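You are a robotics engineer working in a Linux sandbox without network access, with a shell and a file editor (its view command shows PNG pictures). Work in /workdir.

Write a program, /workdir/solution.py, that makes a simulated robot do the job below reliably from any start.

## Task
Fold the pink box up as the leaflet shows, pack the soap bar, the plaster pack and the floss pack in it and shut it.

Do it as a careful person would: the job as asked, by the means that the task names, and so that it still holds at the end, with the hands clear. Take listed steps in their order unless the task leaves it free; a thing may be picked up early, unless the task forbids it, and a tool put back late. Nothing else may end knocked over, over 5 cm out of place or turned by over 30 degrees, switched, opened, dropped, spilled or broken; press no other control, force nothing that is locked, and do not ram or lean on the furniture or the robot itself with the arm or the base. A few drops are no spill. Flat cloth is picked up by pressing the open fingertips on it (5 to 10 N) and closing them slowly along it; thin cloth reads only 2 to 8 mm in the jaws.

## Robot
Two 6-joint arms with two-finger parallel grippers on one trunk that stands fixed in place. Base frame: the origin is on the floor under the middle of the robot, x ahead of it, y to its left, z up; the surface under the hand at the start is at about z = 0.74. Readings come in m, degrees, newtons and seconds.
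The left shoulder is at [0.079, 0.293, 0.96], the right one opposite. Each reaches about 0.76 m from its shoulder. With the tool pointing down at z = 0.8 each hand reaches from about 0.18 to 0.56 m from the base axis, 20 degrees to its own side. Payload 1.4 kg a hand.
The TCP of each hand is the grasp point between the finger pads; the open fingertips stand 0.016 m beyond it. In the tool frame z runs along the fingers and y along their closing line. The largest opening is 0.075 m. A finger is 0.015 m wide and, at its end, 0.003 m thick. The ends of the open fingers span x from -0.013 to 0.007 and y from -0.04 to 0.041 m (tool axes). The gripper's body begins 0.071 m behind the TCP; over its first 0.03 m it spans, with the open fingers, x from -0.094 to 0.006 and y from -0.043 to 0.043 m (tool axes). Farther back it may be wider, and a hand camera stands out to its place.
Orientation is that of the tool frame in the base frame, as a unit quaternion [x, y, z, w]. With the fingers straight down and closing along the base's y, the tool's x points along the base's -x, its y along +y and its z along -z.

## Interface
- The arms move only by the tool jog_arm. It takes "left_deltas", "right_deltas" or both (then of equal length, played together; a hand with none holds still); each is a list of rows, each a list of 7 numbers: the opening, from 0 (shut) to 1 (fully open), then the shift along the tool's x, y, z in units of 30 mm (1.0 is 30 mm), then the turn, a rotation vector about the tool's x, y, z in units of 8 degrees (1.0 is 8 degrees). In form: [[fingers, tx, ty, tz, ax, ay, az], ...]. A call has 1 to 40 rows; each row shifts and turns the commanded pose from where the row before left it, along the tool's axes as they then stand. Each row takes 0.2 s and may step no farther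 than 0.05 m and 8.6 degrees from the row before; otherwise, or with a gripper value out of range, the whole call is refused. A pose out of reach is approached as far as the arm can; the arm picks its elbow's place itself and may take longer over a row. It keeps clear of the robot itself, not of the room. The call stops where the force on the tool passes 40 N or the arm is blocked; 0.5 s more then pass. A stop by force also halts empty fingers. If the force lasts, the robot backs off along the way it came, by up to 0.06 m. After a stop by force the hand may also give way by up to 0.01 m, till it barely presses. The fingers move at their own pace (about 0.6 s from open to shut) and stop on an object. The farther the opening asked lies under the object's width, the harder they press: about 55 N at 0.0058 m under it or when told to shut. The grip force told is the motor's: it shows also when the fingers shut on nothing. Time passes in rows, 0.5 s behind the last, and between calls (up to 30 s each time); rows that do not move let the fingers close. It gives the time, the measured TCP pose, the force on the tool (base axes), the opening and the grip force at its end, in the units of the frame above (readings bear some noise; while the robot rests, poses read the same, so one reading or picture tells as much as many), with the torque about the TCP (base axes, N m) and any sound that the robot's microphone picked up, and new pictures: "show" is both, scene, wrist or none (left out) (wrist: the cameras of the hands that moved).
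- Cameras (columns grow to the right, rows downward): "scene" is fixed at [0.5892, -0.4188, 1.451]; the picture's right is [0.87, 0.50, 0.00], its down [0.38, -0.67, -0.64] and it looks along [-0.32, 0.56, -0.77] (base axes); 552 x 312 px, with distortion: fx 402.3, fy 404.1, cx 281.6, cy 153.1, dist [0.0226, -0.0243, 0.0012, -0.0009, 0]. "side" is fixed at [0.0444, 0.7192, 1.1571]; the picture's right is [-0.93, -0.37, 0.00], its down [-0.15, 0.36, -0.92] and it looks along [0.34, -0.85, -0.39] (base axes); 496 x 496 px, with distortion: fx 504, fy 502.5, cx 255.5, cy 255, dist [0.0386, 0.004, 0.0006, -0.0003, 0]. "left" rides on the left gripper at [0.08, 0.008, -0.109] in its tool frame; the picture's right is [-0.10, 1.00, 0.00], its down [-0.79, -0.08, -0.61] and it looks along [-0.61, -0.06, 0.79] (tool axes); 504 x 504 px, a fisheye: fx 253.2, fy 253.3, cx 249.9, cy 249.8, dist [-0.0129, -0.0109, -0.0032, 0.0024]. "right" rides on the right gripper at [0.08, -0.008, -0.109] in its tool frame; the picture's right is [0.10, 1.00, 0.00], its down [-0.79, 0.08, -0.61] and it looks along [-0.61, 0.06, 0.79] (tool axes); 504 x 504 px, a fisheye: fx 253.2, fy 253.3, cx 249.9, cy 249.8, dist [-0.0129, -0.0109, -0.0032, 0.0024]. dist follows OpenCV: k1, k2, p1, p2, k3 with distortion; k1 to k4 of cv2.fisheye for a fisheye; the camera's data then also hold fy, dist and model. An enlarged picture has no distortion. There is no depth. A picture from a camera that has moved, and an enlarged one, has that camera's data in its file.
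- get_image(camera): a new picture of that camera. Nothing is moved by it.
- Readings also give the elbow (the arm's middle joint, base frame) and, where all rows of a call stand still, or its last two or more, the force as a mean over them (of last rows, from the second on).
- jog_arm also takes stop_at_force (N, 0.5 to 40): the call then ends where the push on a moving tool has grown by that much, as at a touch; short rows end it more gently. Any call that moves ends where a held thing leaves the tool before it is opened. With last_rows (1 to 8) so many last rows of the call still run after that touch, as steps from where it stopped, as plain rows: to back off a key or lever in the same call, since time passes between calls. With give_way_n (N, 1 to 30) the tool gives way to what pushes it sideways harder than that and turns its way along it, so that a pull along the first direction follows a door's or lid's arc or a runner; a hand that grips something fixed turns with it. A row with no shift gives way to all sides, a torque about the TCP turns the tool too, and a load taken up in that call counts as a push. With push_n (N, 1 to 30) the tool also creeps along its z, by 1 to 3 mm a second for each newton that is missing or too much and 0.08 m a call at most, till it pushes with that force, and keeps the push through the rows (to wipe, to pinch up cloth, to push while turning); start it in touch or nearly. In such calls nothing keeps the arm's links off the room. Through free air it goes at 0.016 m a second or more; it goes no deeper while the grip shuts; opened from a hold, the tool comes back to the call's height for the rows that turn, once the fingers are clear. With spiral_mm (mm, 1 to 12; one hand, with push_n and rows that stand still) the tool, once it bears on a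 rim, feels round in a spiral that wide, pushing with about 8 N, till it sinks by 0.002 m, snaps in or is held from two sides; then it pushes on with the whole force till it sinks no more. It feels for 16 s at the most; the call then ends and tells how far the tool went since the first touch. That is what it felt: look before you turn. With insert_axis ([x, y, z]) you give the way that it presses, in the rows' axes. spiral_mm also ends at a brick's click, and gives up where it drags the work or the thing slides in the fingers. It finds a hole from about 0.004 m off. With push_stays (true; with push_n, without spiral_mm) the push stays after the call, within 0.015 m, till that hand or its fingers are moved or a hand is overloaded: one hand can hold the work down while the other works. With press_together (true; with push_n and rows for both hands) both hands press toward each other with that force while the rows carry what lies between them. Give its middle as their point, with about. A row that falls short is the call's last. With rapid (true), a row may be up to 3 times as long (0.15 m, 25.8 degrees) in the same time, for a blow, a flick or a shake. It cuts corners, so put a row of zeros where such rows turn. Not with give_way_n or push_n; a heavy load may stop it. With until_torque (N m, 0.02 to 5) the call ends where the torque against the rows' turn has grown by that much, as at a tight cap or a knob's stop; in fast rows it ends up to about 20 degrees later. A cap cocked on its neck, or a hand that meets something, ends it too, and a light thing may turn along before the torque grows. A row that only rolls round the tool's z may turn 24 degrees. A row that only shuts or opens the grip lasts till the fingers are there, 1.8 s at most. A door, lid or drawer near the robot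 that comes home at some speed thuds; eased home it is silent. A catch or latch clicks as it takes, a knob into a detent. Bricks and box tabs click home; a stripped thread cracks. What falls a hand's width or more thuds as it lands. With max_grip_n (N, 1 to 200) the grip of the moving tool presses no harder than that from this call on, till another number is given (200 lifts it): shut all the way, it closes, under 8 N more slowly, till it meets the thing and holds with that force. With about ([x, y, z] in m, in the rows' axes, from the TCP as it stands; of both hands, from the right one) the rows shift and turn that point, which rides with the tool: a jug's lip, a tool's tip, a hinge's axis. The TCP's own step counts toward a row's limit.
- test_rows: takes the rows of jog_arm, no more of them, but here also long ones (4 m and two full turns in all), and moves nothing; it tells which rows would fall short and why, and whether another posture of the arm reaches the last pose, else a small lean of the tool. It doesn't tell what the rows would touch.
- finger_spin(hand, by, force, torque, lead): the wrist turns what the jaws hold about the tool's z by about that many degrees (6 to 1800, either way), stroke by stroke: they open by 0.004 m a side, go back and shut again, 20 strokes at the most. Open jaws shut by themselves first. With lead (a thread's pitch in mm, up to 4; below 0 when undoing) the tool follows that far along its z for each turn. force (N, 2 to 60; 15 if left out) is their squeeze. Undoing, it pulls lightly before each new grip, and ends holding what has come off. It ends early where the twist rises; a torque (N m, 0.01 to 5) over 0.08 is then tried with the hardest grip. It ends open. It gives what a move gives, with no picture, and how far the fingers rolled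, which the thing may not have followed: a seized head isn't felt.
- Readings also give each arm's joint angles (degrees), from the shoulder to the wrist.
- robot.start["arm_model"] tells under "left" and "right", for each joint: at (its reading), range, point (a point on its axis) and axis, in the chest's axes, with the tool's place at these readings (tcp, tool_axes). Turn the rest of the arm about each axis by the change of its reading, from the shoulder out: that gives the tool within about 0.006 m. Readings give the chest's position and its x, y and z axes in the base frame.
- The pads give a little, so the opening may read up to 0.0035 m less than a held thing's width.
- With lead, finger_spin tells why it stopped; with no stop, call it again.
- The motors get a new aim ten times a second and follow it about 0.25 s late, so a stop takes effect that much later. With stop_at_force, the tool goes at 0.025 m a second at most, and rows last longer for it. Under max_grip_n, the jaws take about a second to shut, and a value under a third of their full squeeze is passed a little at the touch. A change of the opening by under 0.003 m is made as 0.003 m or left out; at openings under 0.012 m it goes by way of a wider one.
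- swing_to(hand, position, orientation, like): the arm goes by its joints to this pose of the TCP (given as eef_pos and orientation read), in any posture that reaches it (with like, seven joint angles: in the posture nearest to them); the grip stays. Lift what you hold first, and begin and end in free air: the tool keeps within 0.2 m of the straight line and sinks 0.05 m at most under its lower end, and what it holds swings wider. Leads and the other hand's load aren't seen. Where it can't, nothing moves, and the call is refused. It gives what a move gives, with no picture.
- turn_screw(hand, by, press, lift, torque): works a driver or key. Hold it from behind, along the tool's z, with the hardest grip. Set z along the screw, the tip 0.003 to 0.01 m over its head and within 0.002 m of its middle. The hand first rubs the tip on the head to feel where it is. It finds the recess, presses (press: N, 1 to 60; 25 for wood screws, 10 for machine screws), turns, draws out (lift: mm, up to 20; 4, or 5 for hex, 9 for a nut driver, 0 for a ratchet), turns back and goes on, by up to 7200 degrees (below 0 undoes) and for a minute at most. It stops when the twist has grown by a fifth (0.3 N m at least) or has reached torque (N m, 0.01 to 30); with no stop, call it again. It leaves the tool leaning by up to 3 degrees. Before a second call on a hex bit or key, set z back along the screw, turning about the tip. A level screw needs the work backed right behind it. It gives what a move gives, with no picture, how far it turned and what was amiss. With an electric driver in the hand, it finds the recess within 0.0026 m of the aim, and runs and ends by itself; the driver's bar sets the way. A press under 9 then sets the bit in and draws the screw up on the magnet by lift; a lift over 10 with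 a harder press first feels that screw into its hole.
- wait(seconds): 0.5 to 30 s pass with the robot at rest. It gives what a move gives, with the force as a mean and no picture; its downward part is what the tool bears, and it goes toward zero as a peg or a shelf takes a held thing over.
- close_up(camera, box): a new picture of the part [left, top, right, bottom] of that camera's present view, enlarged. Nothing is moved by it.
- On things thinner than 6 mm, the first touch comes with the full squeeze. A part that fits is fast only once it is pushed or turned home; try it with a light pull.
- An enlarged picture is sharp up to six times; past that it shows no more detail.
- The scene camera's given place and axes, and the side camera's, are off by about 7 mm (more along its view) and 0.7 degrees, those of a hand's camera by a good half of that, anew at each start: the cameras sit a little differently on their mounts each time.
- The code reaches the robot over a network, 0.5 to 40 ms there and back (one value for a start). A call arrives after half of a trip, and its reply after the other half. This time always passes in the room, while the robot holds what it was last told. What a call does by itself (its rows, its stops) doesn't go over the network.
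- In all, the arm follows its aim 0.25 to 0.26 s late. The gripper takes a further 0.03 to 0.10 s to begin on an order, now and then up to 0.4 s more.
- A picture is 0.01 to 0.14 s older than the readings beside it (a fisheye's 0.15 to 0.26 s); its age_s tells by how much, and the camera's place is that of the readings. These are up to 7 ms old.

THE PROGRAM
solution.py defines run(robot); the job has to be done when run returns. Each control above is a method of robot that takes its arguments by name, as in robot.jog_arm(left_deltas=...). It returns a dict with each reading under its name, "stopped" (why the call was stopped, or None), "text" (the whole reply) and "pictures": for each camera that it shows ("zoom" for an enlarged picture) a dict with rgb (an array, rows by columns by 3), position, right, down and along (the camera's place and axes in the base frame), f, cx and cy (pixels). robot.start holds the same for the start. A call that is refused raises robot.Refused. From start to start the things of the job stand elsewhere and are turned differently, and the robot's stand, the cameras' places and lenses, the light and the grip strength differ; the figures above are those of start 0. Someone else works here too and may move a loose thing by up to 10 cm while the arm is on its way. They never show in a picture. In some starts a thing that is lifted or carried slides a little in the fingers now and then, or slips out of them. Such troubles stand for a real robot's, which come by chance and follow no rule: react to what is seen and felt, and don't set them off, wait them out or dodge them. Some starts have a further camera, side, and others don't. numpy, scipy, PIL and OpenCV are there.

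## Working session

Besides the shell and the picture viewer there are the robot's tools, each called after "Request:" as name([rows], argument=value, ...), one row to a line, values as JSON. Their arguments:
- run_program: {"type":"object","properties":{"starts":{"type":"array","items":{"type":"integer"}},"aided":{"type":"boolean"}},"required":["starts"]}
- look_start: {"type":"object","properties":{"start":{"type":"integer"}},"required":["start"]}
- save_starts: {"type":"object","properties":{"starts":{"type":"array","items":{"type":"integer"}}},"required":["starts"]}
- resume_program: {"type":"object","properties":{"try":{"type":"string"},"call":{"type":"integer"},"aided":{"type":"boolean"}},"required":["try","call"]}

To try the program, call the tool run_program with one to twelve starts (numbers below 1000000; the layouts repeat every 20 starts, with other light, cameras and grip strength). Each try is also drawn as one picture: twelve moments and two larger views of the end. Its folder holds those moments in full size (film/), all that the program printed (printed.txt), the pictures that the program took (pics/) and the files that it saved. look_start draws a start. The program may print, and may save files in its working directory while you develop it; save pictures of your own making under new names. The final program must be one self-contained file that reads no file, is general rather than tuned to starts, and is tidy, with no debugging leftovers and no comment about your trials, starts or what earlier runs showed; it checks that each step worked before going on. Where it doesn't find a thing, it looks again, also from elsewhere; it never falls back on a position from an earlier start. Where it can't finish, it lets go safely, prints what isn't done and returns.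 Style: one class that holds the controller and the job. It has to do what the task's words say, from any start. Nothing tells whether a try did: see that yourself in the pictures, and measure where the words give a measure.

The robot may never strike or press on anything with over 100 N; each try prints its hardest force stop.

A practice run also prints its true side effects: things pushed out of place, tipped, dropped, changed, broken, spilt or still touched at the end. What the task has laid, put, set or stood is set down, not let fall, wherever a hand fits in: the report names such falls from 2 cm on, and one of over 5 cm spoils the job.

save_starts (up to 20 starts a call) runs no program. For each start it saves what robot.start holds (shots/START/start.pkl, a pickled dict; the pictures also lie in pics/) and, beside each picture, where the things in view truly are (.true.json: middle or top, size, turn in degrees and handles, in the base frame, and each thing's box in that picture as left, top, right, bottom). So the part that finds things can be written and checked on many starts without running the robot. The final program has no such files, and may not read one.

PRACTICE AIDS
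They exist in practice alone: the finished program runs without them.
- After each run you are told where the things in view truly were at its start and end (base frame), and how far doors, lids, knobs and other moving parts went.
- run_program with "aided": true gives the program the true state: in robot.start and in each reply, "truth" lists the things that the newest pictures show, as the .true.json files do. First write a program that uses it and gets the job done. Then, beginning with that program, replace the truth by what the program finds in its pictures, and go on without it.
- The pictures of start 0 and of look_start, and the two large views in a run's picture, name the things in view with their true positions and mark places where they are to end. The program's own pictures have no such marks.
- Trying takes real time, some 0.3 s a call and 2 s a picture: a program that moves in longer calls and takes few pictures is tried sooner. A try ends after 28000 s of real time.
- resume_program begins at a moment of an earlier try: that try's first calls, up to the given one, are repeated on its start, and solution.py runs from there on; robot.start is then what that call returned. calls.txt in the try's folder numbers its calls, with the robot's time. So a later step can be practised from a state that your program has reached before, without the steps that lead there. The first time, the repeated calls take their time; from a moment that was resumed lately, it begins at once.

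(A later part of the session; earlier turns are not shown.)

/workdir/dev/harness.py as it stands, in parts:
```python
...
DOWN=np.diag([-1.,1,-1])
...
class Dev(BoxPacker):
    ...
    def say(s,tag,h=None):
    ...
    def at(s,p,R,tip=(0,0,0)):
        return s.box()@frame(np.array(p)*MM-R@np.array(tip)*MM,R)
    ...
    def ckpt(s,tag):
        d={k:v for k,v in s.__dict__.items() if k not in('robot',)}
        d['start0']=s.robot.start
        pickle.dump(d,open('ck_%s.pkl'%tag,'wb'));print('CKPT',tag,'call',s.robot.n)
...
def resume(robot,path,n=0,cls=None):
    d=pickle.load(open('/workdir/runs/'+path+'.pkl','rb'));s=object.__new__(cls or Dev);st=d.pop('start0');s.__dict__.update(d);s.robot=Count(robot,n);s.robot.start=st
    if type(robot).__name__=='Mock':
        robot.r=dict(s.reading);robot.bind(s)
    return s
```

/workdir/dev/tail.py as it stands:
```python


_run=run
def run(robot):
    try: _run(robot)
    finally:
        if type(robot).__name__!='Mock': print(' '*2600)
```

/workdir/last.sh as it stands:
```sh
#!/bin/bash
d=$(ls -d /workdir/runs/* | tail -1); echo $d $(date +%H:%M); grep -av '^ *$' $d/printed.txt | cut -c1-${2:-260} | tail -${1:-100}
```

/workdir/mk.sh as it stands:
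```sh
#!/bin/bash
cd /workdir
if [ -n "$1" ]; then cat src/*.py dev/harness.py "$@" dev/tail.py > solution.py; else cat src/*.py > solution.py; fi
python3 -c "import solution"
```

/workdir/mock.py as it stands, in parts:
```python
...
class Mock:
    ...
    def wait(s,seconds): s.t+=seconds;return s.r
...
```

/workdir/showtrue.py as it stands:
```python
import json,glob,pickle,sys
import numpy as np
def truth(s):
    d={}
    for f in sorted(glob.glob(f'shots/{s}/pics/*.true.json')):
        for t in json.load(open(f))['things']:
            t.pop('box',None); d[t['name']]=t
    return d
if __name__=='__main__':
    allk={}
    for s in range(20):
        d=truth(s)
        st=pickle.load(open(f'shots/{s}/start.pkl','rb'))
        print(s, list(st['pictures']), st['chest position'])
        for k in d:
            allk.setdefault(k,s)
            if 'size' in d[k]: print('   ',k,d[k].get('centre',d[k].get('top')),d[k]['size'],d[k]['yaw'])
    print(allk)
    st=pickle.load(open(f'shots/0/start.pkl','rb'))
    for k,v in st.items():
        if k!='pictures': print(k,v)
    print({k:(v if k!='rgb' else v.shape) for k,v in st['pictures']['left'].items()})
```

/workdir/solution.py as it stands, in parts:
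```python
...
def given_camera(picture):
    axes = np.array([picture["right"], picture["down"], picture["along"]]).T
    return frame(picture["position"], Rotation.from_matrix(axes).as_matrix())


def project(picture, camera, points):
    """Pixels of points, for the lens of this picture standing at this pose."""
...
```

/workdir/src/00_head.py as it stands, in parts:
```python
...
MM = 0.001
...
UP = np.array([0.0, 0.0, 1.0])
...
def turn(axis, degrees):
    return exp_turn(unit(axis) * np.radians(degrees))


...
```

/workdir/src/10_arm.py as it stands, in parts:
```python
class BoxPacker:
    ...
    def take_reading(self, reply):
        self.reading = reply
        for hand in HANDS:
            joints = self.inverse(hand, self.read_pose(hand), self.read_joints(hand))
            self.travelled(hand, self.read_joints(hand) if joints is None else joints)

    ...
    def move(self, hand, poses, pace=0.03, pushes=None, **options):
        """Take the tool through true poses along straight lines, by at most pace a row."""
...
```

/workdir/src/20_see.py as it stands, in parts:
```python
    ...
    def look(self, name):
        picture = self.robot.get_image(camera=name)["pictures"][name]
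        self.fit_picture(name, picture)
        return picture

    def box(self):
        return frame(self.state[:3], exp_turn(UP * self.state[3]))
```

Request:
resume_program(try="013_start5", call=87, aided=true)

```text
start 5: the program ran to its end; ended at 215 s after 56 calls; force stops 0; side effects: postbox is still touched; picture: runs/014_start5/film.png
truly, at the start (base frame, m): pink box middle [0.329, -0.015, 0.741], turned 7.0 degrees; soap bar middle [0.549, 0.208, 0.75], turned 98.0 degrees; pink box inside top [0.329, -0.014, 0.743], turned 7.0 degrees; plaster pack middle [0.529, 0.059, 0.749], turned -75.0 degrees; floss pack middle [0.548, -0.097, 0.749], turned -102.0 degrees; pink box front wall middle [0.342, -0.121, 0.741], turned to -0.0 degrees (shut 90.0, open 0.0); pink box wall top middle [0.345, -0.149, 0.741], turned to -0.0 degrees (shut 90.0, open 0.0); pink box inner wall middle [0.349, -0.176, 0.741], turned to 0.0 degrees (shut 90.0, open 0.0); pink box left front ear middle [0.232, -0.136, 0.741], turned to -0.0 degrees (shut 90.0, open 0.0); pink box left side middle [0.219, -0.029, 0.741], turned to 0.0 degrees (shut 90.0, open 0.0); pink box right front ear middle [0.452, -0.109, 0.741], turned to -0.0 degrees (shut 90.0, open 0.0); pink box right side middle [0.439, -0.002, 0.741], turned to 0.0 degrees (shut 90.0, open 0.0); pink box back wall middle [0.316, 0.09, 0.741], turned to -0.0 degrees (shut 90.0, open 0.0); pink box lid middle [0.304, 0.19, 0.741], turned to 0.0 degrees (shut 90.0, open 0.0); pink box left back ear middle [0.206, 0.076, 0.741], turned to 0.0 degrees (shut 90.0, open 0.0); pink box left lid wing middle [0.203, 0.181, 0.741], turned to 0.0 degrees (shut 90.0, open 0.0)
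truly, at the end (base frame, m): pink box middle [0.279, -0.017, 0.741], turned 2.0 degrees; soap bar middle [0.549, 0.208, 0.75], turned 98.0 degrees; pink box inside top [0.279, -0.015, 0.743], turned 2.0 degrees; plaster pack middle [0.529, 0.059, 0.749], turned -75.0 degrees; floss pack middle [0.548, -0.097, 0.749], turned -102.0 degrees; pink box back wall middle [0.276, 0.089, 0.741], turned to 0.0 degrees (shut 90.0, open 0.0); pink box right front ear middle [0.375, -0.121, 0.765], turned to -1.4 degrees (shut 90.0, open 0.0); pink box right side middle [0.371, -0.014, 0.766], turned to 77.9 degrees (shut 90.0, open 0.0); pink box right back ear middle [0.368, 0.092, 0.765], turned to -1.4 degrees (shut 90.0, open 0.0); pink box left back ear middle [0.165, 0.085, 0.742], turned to 0.0 degrees (shut 90.0, open 0.0); pink box left side middle [0.168, -0.021, 0.741], turned to 0.0 degrees (shut 90.0, open 0.0); pink box lid middle [0.272, 0.19, 0.741], turned to -0.0 degrees (shut 90.0, open 0.0); pink box front wall middle [0.283, -0.123, 0.742], turned to 0.0 degrees (shut 90.0, open 0.0); pink box wall top middle [0.284, -0.151, 0.742], turned to -0.0 degrees (shut 90.0, open 0.0); pink box right lid wing middle [0.373, 0.197, 0.742], turned to 0.0 degrees (shut 90.0, open 0.0); pink box inner wall middle [0.285, -0.179, 0.742], turned to -0.0 degrees (shut 90.0, open 0.0)
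truly, parts that move: pink box front wall turns from 90 (shut) to 0 (open) degrees: -0 at the start, -0 to 0.2 on the way, 0 at the end; pink box wall top turns from 90 (shut) to 0 (open) degrees: -0 at the start, -0 to -0 on the way, -0 at the end; pink box inner wall turns from 90 (shut) to 0 (open) degrees: 0 at the start, 0 to 0 on the way, -0 at the end; pink box left front ear turns from 90 (shut) to 0 (open) degrees: -0 at the start, -0 to 0.1 on the way, 0.1 at the end; pink box left side turns from 90 (shut) to 0 (open) degrees: 0 at the start, 0 to 0 on the way, 0 at the end; pink box right front ear turns from 90 (shut) to 0 (open) degrees: -0 at the start, -2.9 to -0 on the way, -1.4 at the end; pink box right side turns from 90 (shut) to 0 (open) degrees: 0 at the start, 0 to 135.5 on the way, 77.9 at the end; pink box back wall turns from 90 (shut) to 0 (open) degrees: -0 at the start, -0 to -0 on the way, 0 at the end
```

```bash
cd /workdir; ./last.sh
```

```text
/workdir/runs/014_start5 18:38
136.7 hold: tcp[-1.9 69.9 11.9] F[ 1.8 -0.7 26.3] cmd-rd[-58.7  82.2 -48. ] box[0.282, -0.017, 0.741] 3.0 t0 RS23
CKPT hold call 93
140.6 a23: tcp[ 89.9 -63.3  28.4] F[ 4.9 -0.5  0.1] cmd-rd[-34.3  -6.5  -7.9] box[0.282, -0.017, 0.741] 3.0 t0 RS28
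141.9 a43: tcp[ 81.9 -63.4  37.6] F[ 5.5 -0.4  0.6] cmd-rd[-43.4  -9.4  -7.4] box[0.281, -0.017, 0.741] 3.0 t0 RS42
143.0 a63: tcp[ 71.7 -64.4  46.1] F[ 4.5  0.7 -0.9] cmd-rd[-31.5  -5.2  -2.4] box[0.281, -0.017, 0.741] 3.0 t0 RS59
144.2 a83: tcp[ 53.6 -64.2  54.1] F[ 4.7 -0.1  1.8] cmd-rd[-30.3  -6.2  -5.4] box[0.281, -0.017, 0.741] 3.0 t0 RS83
145.1 a90: tcp[ 47.  -64.1  54.1] F[3.3 0.  1.6] cmd-rd[-31.8  -8.1  -6.9] box[0.281, -0.017, 0.741] 3.0 t0 RS90
148.7 back: tcp[ 86.1 -62.6  41. ] F[-1.5 -0.6  0.2] cmd-rd[-0.8 -0.4 -0.6] box[0.281, -0.017, 0.741] 3.0 t0 RS46
150.2 off: tcp[112.  -63.   77.7] F[-0.2  0.1  0.3] cmd-rd[0.7 0.2 2.9] box[0.281, -0.017, 0.741] 3.0 t0 RS46
155.7 wait: tcp[112.9 -62.2  78.4] F[ 0.2 -0.2 -0.2] cmd-rd[0.6 0.2 2.8] box[0.281, -0.017, 0.741] 3.0 t0 RS46
CKPT t90 call 105
159.7 a45: tcp[ 67.9 -64.3  39.7] F[ 1.7 -0.4  0.7] cmd-rd[-27.4  -7.8  -6.8] box[0.281, -0.017, 0.741] 3.0 t0 RS65
160.8 a65: tcp[ 56.1 -64.5  44. ] F[ 2.1  0.3 -1.5] cmd-rd[-16.6  -3.7   0.8] box[0.281, -0.017, 0.741] 3.0 t0 RS81
162.2 a85: tcp[ 48.1 -65.2  48.2] F[ 4.5  1.2 -4.1] cmd-rd[-28.3  -5.7  -0.4] box[0.281, -0.017, 0.741] 2.0 t0 RS89
163.3 a105: tcp[ 37.9 -65.2  49.7] F[ 5.4  0.2 -0.8] cmd-rd[-35.6  -9.7  -4.1] box[0.28, -0.017, 0.741] 2.0 t0 RS105
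164.2 a120: tcp[ 32.2 -64.5  47.6] F[4.5 0.7 0.8] cmd-rd[-39.2 -11.6  -6.8] box[0.28, -0.017, 0.741] 2.0 t0 RS113
168.2 back: tcp[ 76.2 -62.5  50.3] F[-0.9 -0.6  0.7] cmd-rd[-0.2 -1.1 -1.8] box[0.28, -0.017, 0.741] 2.0 t0 RS58
169.8 off: tcp[112.3 -61.6  82.2] F[-0.7  0.4 -0.4] cmd-rd[-0.1 -0.7 -1.7] box[0.28, -0.017, 0.741] 2.0 t0 RS58
175.3 wait: tcp[113.2 -60.5  82.7] F[-0.3  0.1 -1.3] cmd-rd[-0.2 -0.8 -1.7] box[0.28, -0.017, 0.741] 2.0 t0 RS58
CKPT t120 call 117
179.1 a58: tcp[ 58.1 -64.1  44.2] F[ 1.  -1.3  1.8] cmd-rd[-16.7  -5.7  -3.6] box[0.28, -0.017, 0.741] 2.0 t0 RS79
180.2 a78: tcp[ 48.7 -64.7  47.9] F[ 3.7  0.5 -1.8] cmd-rd[-20.1  -4.5  -0.2] box[0.28, -0.017, 0.741] 2.0 t0 RS91
181.5 a98: tcp[ 37.4 -64.9  51.9] F[ 5.   0.4 -1.7] cmd-rd[-29.1  -8.3  -4.4] box[0.28, -0.017, 0.741] 2.0 t0 RS108
182.7 a118: tcp[ 29.6 -65.2  48.5] F[3.7 0.7 0.7] cmd-rd[-34.7 -11.5  -6.9] box[0.28, -0.017, 0.741] 2.0 t0 RS119
183.6 a138: tcp[ 21.9 -64.7  43.1] F[3.7 0.1 5. ] cmd-rd[-34.1 -13.2 -10.3] box[0.28, -0.017, 0.741] 2.0 t0 RS135 RF-1
184.5 a150: tcp[ 21.8 -62.6  39.8] F[ 3.  -1.   4.5] cmd-rd[-35.8 -14.8 -13.6] box[0.28, -0.017, 0.741] 2.0 t0 RS135 RF-2 RB-2
187.9 back: tcp[ 54.2 -62.   56.3] F[0.1 0.2 0.4] cmd-rd[-2.6 -2.  -1.4] box[0.28, -0.017, 0.741] 2.0 t0 RS84 RF-1 RB-1
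189.9 off: tcp[112.6 -60.8  81.2] F[-1.3 -1.3  1.3] cmd-rd[-0.6 -1.4 -1.1] box[0.28, -0.017, 0.741] 2.0 t0 RS73 RF-1 RB-1
195.4 wait: tcp[113.7 -59.5  81.9] F[-0.1  0.6 -0.3] cmd-rd[-0.8 -1.6 -1.3] box[0.28, -0.017, 0.741] 2.0 t0 RS73 RF-1 RB-1
CKPT t150 call 130
198.9 a73: tcp[ 51.3 -62.6  50.7] F[3.  0.  0.8] cmd-rd[-16.5  -5.8  -2.9] box[0.28, -0.017, 0.741] 2.0 t0 RS90 RF-1 RB-1
200.3 a93: tcp[ 34.9 -64.   51.2] F[ 4.5  0.6 -0.1] cmd-rd[-22.6  -8.5  -3.3] box[0.279, -0.017, 0.741] 2.0 t0 RS115 RF-1 RB-1
201.4 a113: tcp[ 27.6 -64.4  49. ] F[ 3.8  1.4 -0.3] cmd-rd[-29.9 -11.6  -5.7] box[0.279, -0.017, 0.741] 2.0 t0 RS125 RF-1 RB-1
202.5 a133: tcp[ 21.2 -63.1  44.2] F[ 2.8 -1.3  4.7] cmd-rd[-33.1 -13.9  -9.1] box[0.279, -0.017, 0.741] 2.0 t0 RS136 RF-2 RB-2
203.5 a153: tcp[ 22.4 -60.4  39.4] F[ 1.8 -0.2  3.8] cmd-rd[-36.2 -16.6 -14.6] box[0.279, -0.017, 0.741] 2.0 t0 RS135 RF-3 RB-3
204.4 a170: tcp[ 28.3 -58.3  32.2] F[2.4 0.3 3.2] cmd-rd[-36.7 -18.7 -17. ] box[0.279, -0.017, 0.741] 2.0 t0 RS134 RF-2 RB-2
207.6 back: tcp[ 43.1 -60.9  55.9] F[ 0.  -0.4 -0.5] cmd-rd[-6.  -2.8 -2.3] box[0.279, -0.017, 0.741] 2.0 t0 RS97 RF-1 RB-1
209.9 off: tcp[113.5 -61.8  81.5] F[-2.  -0.8  0.9] cmd-rd[-0.8 -1.1 -1.1] box[0.279, -0.017, 0.741] 2.0 t0 RS78 RF-1 RB-1
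215.4 wait: tcp[113.6 -60.6  82.2] F[ 0.  -1.4  0.1] cmd-rd[-1.2 -1.4 -1.2] box[0.279, -0.017, 0.741] 2.0 t0 RS78 RF-1 RB-1
CKPT t170 call 143
```

```bash
cd /workdir
cat > dev/e9.py <<'E'
def run(robot):
    s=resume(robot,'014_start5/ck_t170',143);robot=s.robot
    B,F='left','right'
    RF=turn(UP,90)@turn(Y,-28)@DOWN;sg=np.sign((RF@Y)[0]);t2=np.array((5,sg*37.5,15));y=-60
    def tip(a):
        c,n=np.cos(np.radians(a)),np.sin(np.radians(a))
        return np.array([88+49*c,y,max(49*n-10,3)]) if a<=90 else np.array([86.5+39*c+1.5*n,y,1.5+39*n-1.5*c])
    def push(a):
        c,n=np.cos(np.radians(a)),np.sin(np.radians(a));r=np.clip((70-a)/30,0,1)*4
        return [(s.box()[:3,:3]@(4*np.array([-n,0,c])-r*np.array([c,0,n])),t2*MM)]
    for hold in (0,10,30):
        s.move(F,[s.at([120,y,60],RF,t2),s.at([115,y,40],RF,t2)],0.02)
        for a in (90,115,140):
            s.move(F,[s.at(tip(a),RF,t2)],0.006,push(a));s.say('a%d'%a,F)
        if hold:s.take_reading(robot.wait(seconds=hold))
        s.move(F,[s.at(tip(a),RF,t2) for a in np.linspace(135,90,5)],0.006);s.say('back',F)
        s.move(F,[s.at([130,y,55],RF,t2)],0.01);s.say('off',F)
        s.take_reading(robot.wait(seconds=30));s.look(F);s.say('wait',F)
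    s.ckpt('set')
E
./mk.sh dev/e9.py
```

```text
(no output)
```

Request:
resume_program(try="014_start5", call=143, aided=true)

```text
start 5: the program ran to its end; ended at 383 s after 26 calls; force stops 0; side effects: postbox is still touched; picture: runs/015_start5/film.png
truly, at the start (base frame, m): pink box middle [0.329, -0.015, 0.741], turned 7.0 degrees; soap bar middle [0.549, 0.208, 0.75], turned 98.0 degrees; pink box inside top [0.329, -0.014, 0.743], turned 7.0 degrees; plaster pack middle [0.529, 0.059, 0.749], turned -75.0 degrees; floss pack middle [0.548, -0.097, 0.749], turned -102.0 degrees; pink box front wall middle [0.342, -0.121, 0.741], turned to -0.0 degrees (shut 90.0, open 0.0); pink box wall top middle [0.345, -0.149, 0.741], turned to -0.0 degrees (shut 90.0, open 0.0); pink box inner wall middle [0.349, -0.176, 0.741], turned to 0.0 degrees (shut 90.0, open 0.0); pink box left front ear middle [0.232, -0.136, 0.741], turned to -0.0 degrees (shut 90.0, open 0.0); pink box left side middle [0.219, -0.029, 0.741], turned to 0.0 degrees (shut 90.0, open 0.0); pink box right front ear middle [0.452, -0.109, 0.741], turned to -0.0 degrees (shut 90.0, open 0.0); pink box right side middle [0.439, -0.002, 0.741], turned to 0.0 degrees (shut 90.0, open 0.0); pink box back wall middle [0.316, 0.09, 0.741], turned to -0.0 degrees (shut 90.0, open 0.0); pink box lid middle [0.304, 0.19, 0.741], turned to 0.0 degrees (shut 90.0, open 0.0); pink box left back ear middle [0.206, 0.076, 0.741], turned to 0.0 degrees (shut 90.0, open 0.0); pink box left lid wing middle [0.203, 0.181, 0.741], turned to 0.0 degrees (shut 90.0, open 0.0)
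truly, at the end (base frame, m): pink box middle [0.278, -0.017, 0.741], turned 2.0 degrees; soap bar middle [0.549, 0.208, 0.75], turned 98.0 degrees; pink box inside top [0.278, -0.015, 0.743], turned 2.0 degrees; plaster pack middle [0.529, 0.059, 0.749], turned -75.0 degrees; floss pack middle [0.548, -0.097, 0.749], turned -102.0 degrees; pink box back wall middle [0.275, 0.09, 0.741], turned to 0.0 degrees (shut 90.0, open 0.0); pink box right front ear middle [0.372, -0.122, 0.766], turned to -1.3 degrees (shut 90.0, open 0.0); pink box right side middle [0.368, -0.014, 0.766], turned to 80.9 degrees (shut 90.0, open 0.0); pink box right back ear middle [0.366, 0.091, 0.766], turned to -1.3 degrees (shut 90.0, open 0.0); pink box front wall middle [0.281, -0.123, 0.742], turned to 0.0 degrees (shut 90.0, open 0.0); pink box left back ear middle [0.164, 0.086, 0.741], turned to 0.0 degrees (shut 90.0, open 0.0); pink box left side middle [0.167, -0.02, 0.741], turned to -0.0 degrees (shut 90.0, open 0.0); pink box wall top middle [0.282, -0.151, 0.742], turned to -0.0 degrees (shut 90.0, open 0.0); pink box lid middle [0.272, 0.19, 0.741], turned to -0.0 degrees (shut 90.0, open 0.0); pink box inner wall middle [0.282, -0.178, 0.742], turned to -0.0 degrees (shut 90.0, open 0.0); pink box right lid wing middle [0.373, 0.196, 0.742], turned to 0.0 degrees (shut 90.0, open 0.0)
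truly, parts that move: pink box front wall turns from 90 (shut) to 0 (open) degrees: -0 at the start, -0 to 0.1 on the way, 0 at the end; pink box wall top turns from 90 (shut) to 0 (open) degrees: -0 at the start, -0 to -0 on the way, -0 at the end; pink box inner wall turns from 90 (shut) to 0 (open) degrees: 0 at the start, 0 to 0 on the way, -0 at the end; pink box left front ear turns from 90 (shut) to 0 (open) degrees: -0 at the start, -0 to 0.1 on the way, 0.1 at the end; pink box left side turns from 90 (shut) to 0 (open) degrees: 0 at the start, 0 to 0 on the way, -0 at the end; pink box right front ear turns from 90 (shut) to 0 (open) degrees: -0 at the start, -3.2 to -0 on the way, -1.3 at the end; pink box right side turns from 90 (shut) to 0 (open) degrees: 0 at the start, 0 to 136.1 on the way, 80.9 at the end; pink box back wall turns from 90 (shut) to 0 (open) degrees: -0 at the start, -0 to -0 on the way, 0 at the end
```

```bash
cd /workdir; ./last.sh
```

```text
/workdir/runs/015_start5 18:45
219.6 a90: tcp[ 37.8 -66.1  50.3] F[3.  0.7 0.6] cmd-rd[-22.2  -6.2  -3.3] box[0.279, -0.017, 0.741] 2.0 t0 RS110 RF-1 RB-1
220.9 a115: tcp[ 25.6 -66.   48.1] F[2.3 0.7 0.5] cmd-rd[-29.   -9.9  -5.4] box[0.279, -0.017, 0.741] 2.0 t0 RS127 RF-1 RB-1
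222.0 a140: tcp[ 20.7 -64.1  42.5] F[ 2.1 -0.8  4.2] cmd-rd[-33.9 -13.2 -10.6] box[0.279, -0.017, 0.741] 2.0 t0 RS136 RF-2 RB-2
225.6 back: tcp[ 54.2 -61.9  56.1] F[-0.4  0.8 -0.2] cmd-rd[-2.8 -1.7 -1.5] box[0.279, -0.017, 0.741] 2.0 t0 RS83 RF-1 RB-1
227.1 off: tcp[ 93.7 -61.4  70.9] F[-2.5 -0.3  0.4] cmd-rd[-1.3 -1.2 -0.4] box[0.279, -0.017, 0.741] 2.0 t0 RS79 RF-1 RB-1
257.6 wait: tcp[ 96.2 -60.6  71.8] F[0.1 0.9 0.1] cmd-rd[-1.8 -1.3 -0.6] box[0.279, -0.017, 0.741] 2.0 t0 RS79 RF-1 RB-1
261.6 a90: tcp[ 37.4 -64.9  50.1] F[3.6 0.  1.7] cmd-rd[-22.2  -7.   -3.1] box[0.279, -0.017, 0.741] 2.0 t0 RS113 RF-1 RB-1
262.9 a115: tcp[ 25.7 -64.6  47.9] F[ 3.1  0.9 -0.3] cmd-rd[-29.2 -11.2  -5.1] box[0.279, -0.017, 0.741] 2.0 t0 RS129 RF-1 RB-1
264.0 a140: tcp[ 21.2 -62.8  42.7] F[3.1 0.1 4.8] cmd-rd[-34.5 -14.4 -10.8] box[0.279, -0.017, 0.741] 2.0 t0 RS136 RF-3 RB-3
278.1 back: tcp[ 53.2 -61.6  56.8] F[-1.6 -0.1  0.2] cmd-rd[-1.7 -2.1 -2.2] box[0.279, -0.017, 0.741] 2.0 t0 RS86 RF-1 RB-1
279.6 off: tcp[ 92.5 -61.7  72. ] F[-1.6 -0.6  0.6] cmd-rd[ 0.4 -1.5 -1.3] box[0.279, -0.017, 0.741] 2.0 t0 RS81 RF-1 RB-1
310.1 wait: tcp[ 95.3 -60.1  72.8] F[-0.5 -0.6  0.6] cmd-rd[-0.5 -1.6 -1.7] box[0.279, -0.017, 0.741] 2.0 t0 RS81 RF-1 RB-1
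314.1 a90: tcp[ 38.  -65.4  50.5] F[ 4.5  0.9 -1.3] cmd-rd[-22.7  -7.   -3.8] box[0.279, -0.017, 0.741] 2.0 t0 RS113 RF-1 RB-1
315.5 a115: tcp[ 24.6 -65.3  47.4] F[3.3 0.8 0.4] cmd-rd[-28.  -10.7  -4.6] box[0.279, -0.017, 0.741] 2.0 t0 RS132 RF-1 RB-1
316.7 a140: tcp[ 21.4 -63.4  44.2] F[ 5.  -0.3  4.4] cmd-rd[-34.4 -13.7 -11.8] box[0.279, -0.017, 0.741] 2.0 t0 RS136 RF-3 RB-3
350.8 back: tcp[ 54.1 -61.6  56.8] F[-0.6 -0.6  0.3] cmd-rd[-2.6 -2.1 -2.2] box[0.278, -0.017, 0.741] 2.0 t0 RS84 RF-1 RB-1
352.3 off: tcp[ 92.9 -61.5  72.2] F[-1.3 -0.2 -0.2] cmd-rd[-0.4 -1.6 -1.7] box[0.278, -0.017, 0.741] 2.0 t0 RS81 RF-1 RB-1
382.8 wait: tcp[ 96.8 -59.7  72.5] F[-1.1  0.   0.1] cmd-rd[-1.6 -2.3 -1.4] box[0.278, -0.017, 0.741] 2.0 t0 RS81 RF-1 RB-1
CKPT set call 169
```

```bash
cd /workdir
cat rect.py; python3 - <<'E'
import numpy as np
from showtrue import truth
for n in range(20):
    t=truth(n);b=t['pink box'];y=np.radians(b['yaw']);R=np.array([[np.cos(y),-np.sin(y)],[np.sin(y),np.cos(y)]])
    o='%2d box %.3f %.3f %4.0f |'%(n,*b['centre'][:2],b['yaw'])
    for k in('soap bar','plaster pack','floss pack'):
        if k in t:c=t[k]['centre'];o+=' %s %.3f %.3f %4.0f'%(k[:4],c[0],c[1],t[k]['yaw'])
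    print(o,[k for k in t if 'pink' not in k and 'pack' not in k and 'soap' not in k])
E
```

```text
import pickle,cv2,numpy as np
log=pickle.load(open('runs/004_start11/log.pkl','rb'))
z=[r['pictures']['zoom'] for t,r in log if t=='zoom']
def px2w(p,uv,zz):
    uv=np.atleast_2d(uv);d=np.outer((uv[:,0]-p['cx'])/p['f'],p['right'])+np.outer((uv[:,1]-p['cy'])/p['f'],p['down'])+p['along']
    return p['position']+d*((zz-p['position'][2])/d[:,2])[:,None]
def w2px(p,X):
    d=X-p['position'];k=d@p['along'];return np.stack([p['cx']+p['f']*(d@p['right'])/k,p['cy']+p['f']*(d@p['down'])/k],-1)
a=np.radians(14.2);B=np.array([[np.cos(a),-np.sin(a),0],[np.sin(a),np.cos(a),0],[0,0,1]]);o=np.array([0.471,0.019,0.743])
S=3
xs=np.arange(-160*S,160*S)/S;ys=np.arange(-210*S,350*S)/S
Y,X=np.meshgrid(ys,xs)
W=o+np.stack([X,Y,0*X],-1)/1000@B.T
acc=np.zeros(X.shape+(3,));wt=np.zeros(X.shape)
for p in z[1:]:
    uv=w2px(p,W).astype(np.float32)
    im=cv2.remap(p['rgb'],uv[...,0],uv[...,1],cv2.INTER_CUBIC);m=(uv.min(-1)>3)&(uv.max(-1)<492)
    acc+=im*m[...,None];wt+=m
im=(acc/np.maximum(wt,1)[...,None]).astype(np.uint8)
f=im.astype(float);s=(f[...,0]-f[...,1])/(f[...,0]+f[...,1]+1)
mask=(s>0.07).astype(np.uint8)
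cs,h=cv2.findContours(mask,cv2.RETR_CCOMP,cv2.CHAIN_APPROX_NONE)
out=np.clip(im[...,::-1]*1.4,0,255).astype(np.uint8).copy()
for c in cs:
    if cv2.contourArea(c)>300:
        ap=cv2.approxPolyDP(c,2.2,True)[:,0]
        print([(round(xs[q[1]],1).item(),round(ys[q[0]],1).item()) for q in ap]);print()
        for q in ap:cv2.circle(out,tuple(map(int,q)),2,(0,255,0),-1)
cv2.imwrite('pics/rect.png',out)
 0 box 0.306 -0.026    0 | soap 0.489 0.173   87 plas 0.505 -0.013  -90 flos 0.500 -0.121 -112 []
 1 box 0.300 0.032  161 | soap 0.501 0.209  -96 plas 0.493 -0.046  -54 flos 0.444 -0.157  -81 []
 2 box 0.304 -0.175    6 | soap 0.504 0.048  -94 plas 0.500 -0.296  111 flos 0.489 -0.121  -79 []
 3 box 0.285 0.048   -9 | soap 0.502 0.144  -87 plas 0.475 -0.045  -83 flos 0.430 -0.157 -116 []
 4 box 0.481 -0.008   10 | soap 0.652 0.114  -86 plas 0.661 0.000  -90 flos 0.661 -0.110  -88 []
 5 box 0.329 -0.015    7 | soap 0.549 0.208   98 plas 0.529 0.059  -75 flos 0.548 -0.097 -102 []
 6 box 0.288 0.081   23 | soap 0.502 0.191  -96 plas 0.505 0.039  -98 flos 0.453 -0.120  -66 []
 7 box 0.272 0.030   17 | soap 0.498 0.164  -96 plas 0.497 0.064 -101 flos 0.455 -0.178 -124 []
 8 box 0.388 0.067   -7 | soap 0.600 0.198  -83 plas 0.589 0.036  -93 flos 0.520 -0.118   55 []
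 9 box 0.413 -0.050    0 | soap 0.602 0.194  -98 plas 0.596 0.064  -96 flos 0.607 -0.034  -93 []
10 box 0.356 -0.039   28 | soap 0.549 0.044 -102 plas 0.561 -0.100  -90 flos 0.492 -0.272    1 []
11 box 0.471 0.019   14 | soap 0.650 0.125  -75 plas 0.661 -0.050  -90 flos 0.617 -0.254   51 []
12 box 0.296 -0.041   -4 | soap 0.505 0.155  -89 plas 0.479 0.058  -95 flos 0.494 -0.128  -88 []
13 box 0.444 -0.187   15 | soap 0.650 0.018 -101 plas 0.644 0.134   22 flos 0.633 -0.109  -99 ['teal t-shirt']
14 box 0.302 -0.099   -3 | soap 0.496 0.018 -110 plas 0.500 -0.128 -101 flos 0.496 -0.240 -105 []
15 box 0.427 -0.083    4 | soap 0.649 0.071  -92 plas 0.625 -0.111 -117 flos 0.577 -0.261  -77 []
16 box 0.351 0.019   18 | soap 0.552 0.071 -108 plas 0.556 -0.090  -88 flos 0.468 -0.211 -110 []
17 box 0.322 -0.004   10 | soap 0.502 0.074  -99 plas 0.510 -0.026  -94 flos 0.470 -0.231  -68 []
18 box 0.352 0.038    6 | soap 0.553 0.132  -90 plas 0.556 0.004  -99 flos 0.537 -0.106 -109 []
19 box 0.319 0.059   11 | soap 0.499 0.205  111 plas 0.512 0.072  -91 flos 0.508 -0.044  -74 []
```

```bash
cd /workdir; cat > dev/top.py <<'E'
import sys,pickle,numpy as np,cv2
sys.path.insert(0,'/workdir')
import solution as S
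def top(p,z=0.74,res=0.002):
    xs=np.arange(0.85,0.05,-res);ys=np.arange(0.6,-0.6,-res);X,Y=np.meshgrid(xs,ys,indexing='ij')
    P=np.stack([X,Y,0*X+z],-1);c=S.given_camera(p);u=S.project(p,c,P).astype(np.float32)
    im=cv2.remap(p['rgb'],u[...,0],u[...,1],cv2.INTER_LINEAR);im[((P-c[:3,3])@c[:3,2])<0.02]=0
    for x in np.arange(0.1,0.85,0.1):r=int((0.85-x)/res);im[r,::4]=(0,255,255);cv2.putText(im,'%.1f'%x,(0,r),0,0.35,(255,255,0))
    for y in np.arange(-0.5,0.6,0.1):r=int((0.6-y)/res);im[::4,r]=(0,255,255)
    im[::2,int(0.6/res)]=(255,0,0)
    return im
if __name__=='__main__':
    ims=[]
    for n in sys.argv[1:]:
        st=pickle.load(open(f'/workdir/shots/{n}/start.pkl','rb'));im=top(st['pictures']['scene']);cv2.putText(im,n,(30,20),0,0.7,(255,255,0),2);ims.append(im)
    while len(ims)%3:ims.append(ims[0]*0)
    cv2.imwrite('/workdir/pics/m.png',np.vstack([np.hstack(ims[i:i+3]) for i in range(0,len(ims),3)])[...,::-1])
E
python3 dev/top.py 7 6 3 1 2 10 11 13 4
```

```text
(no output)
```

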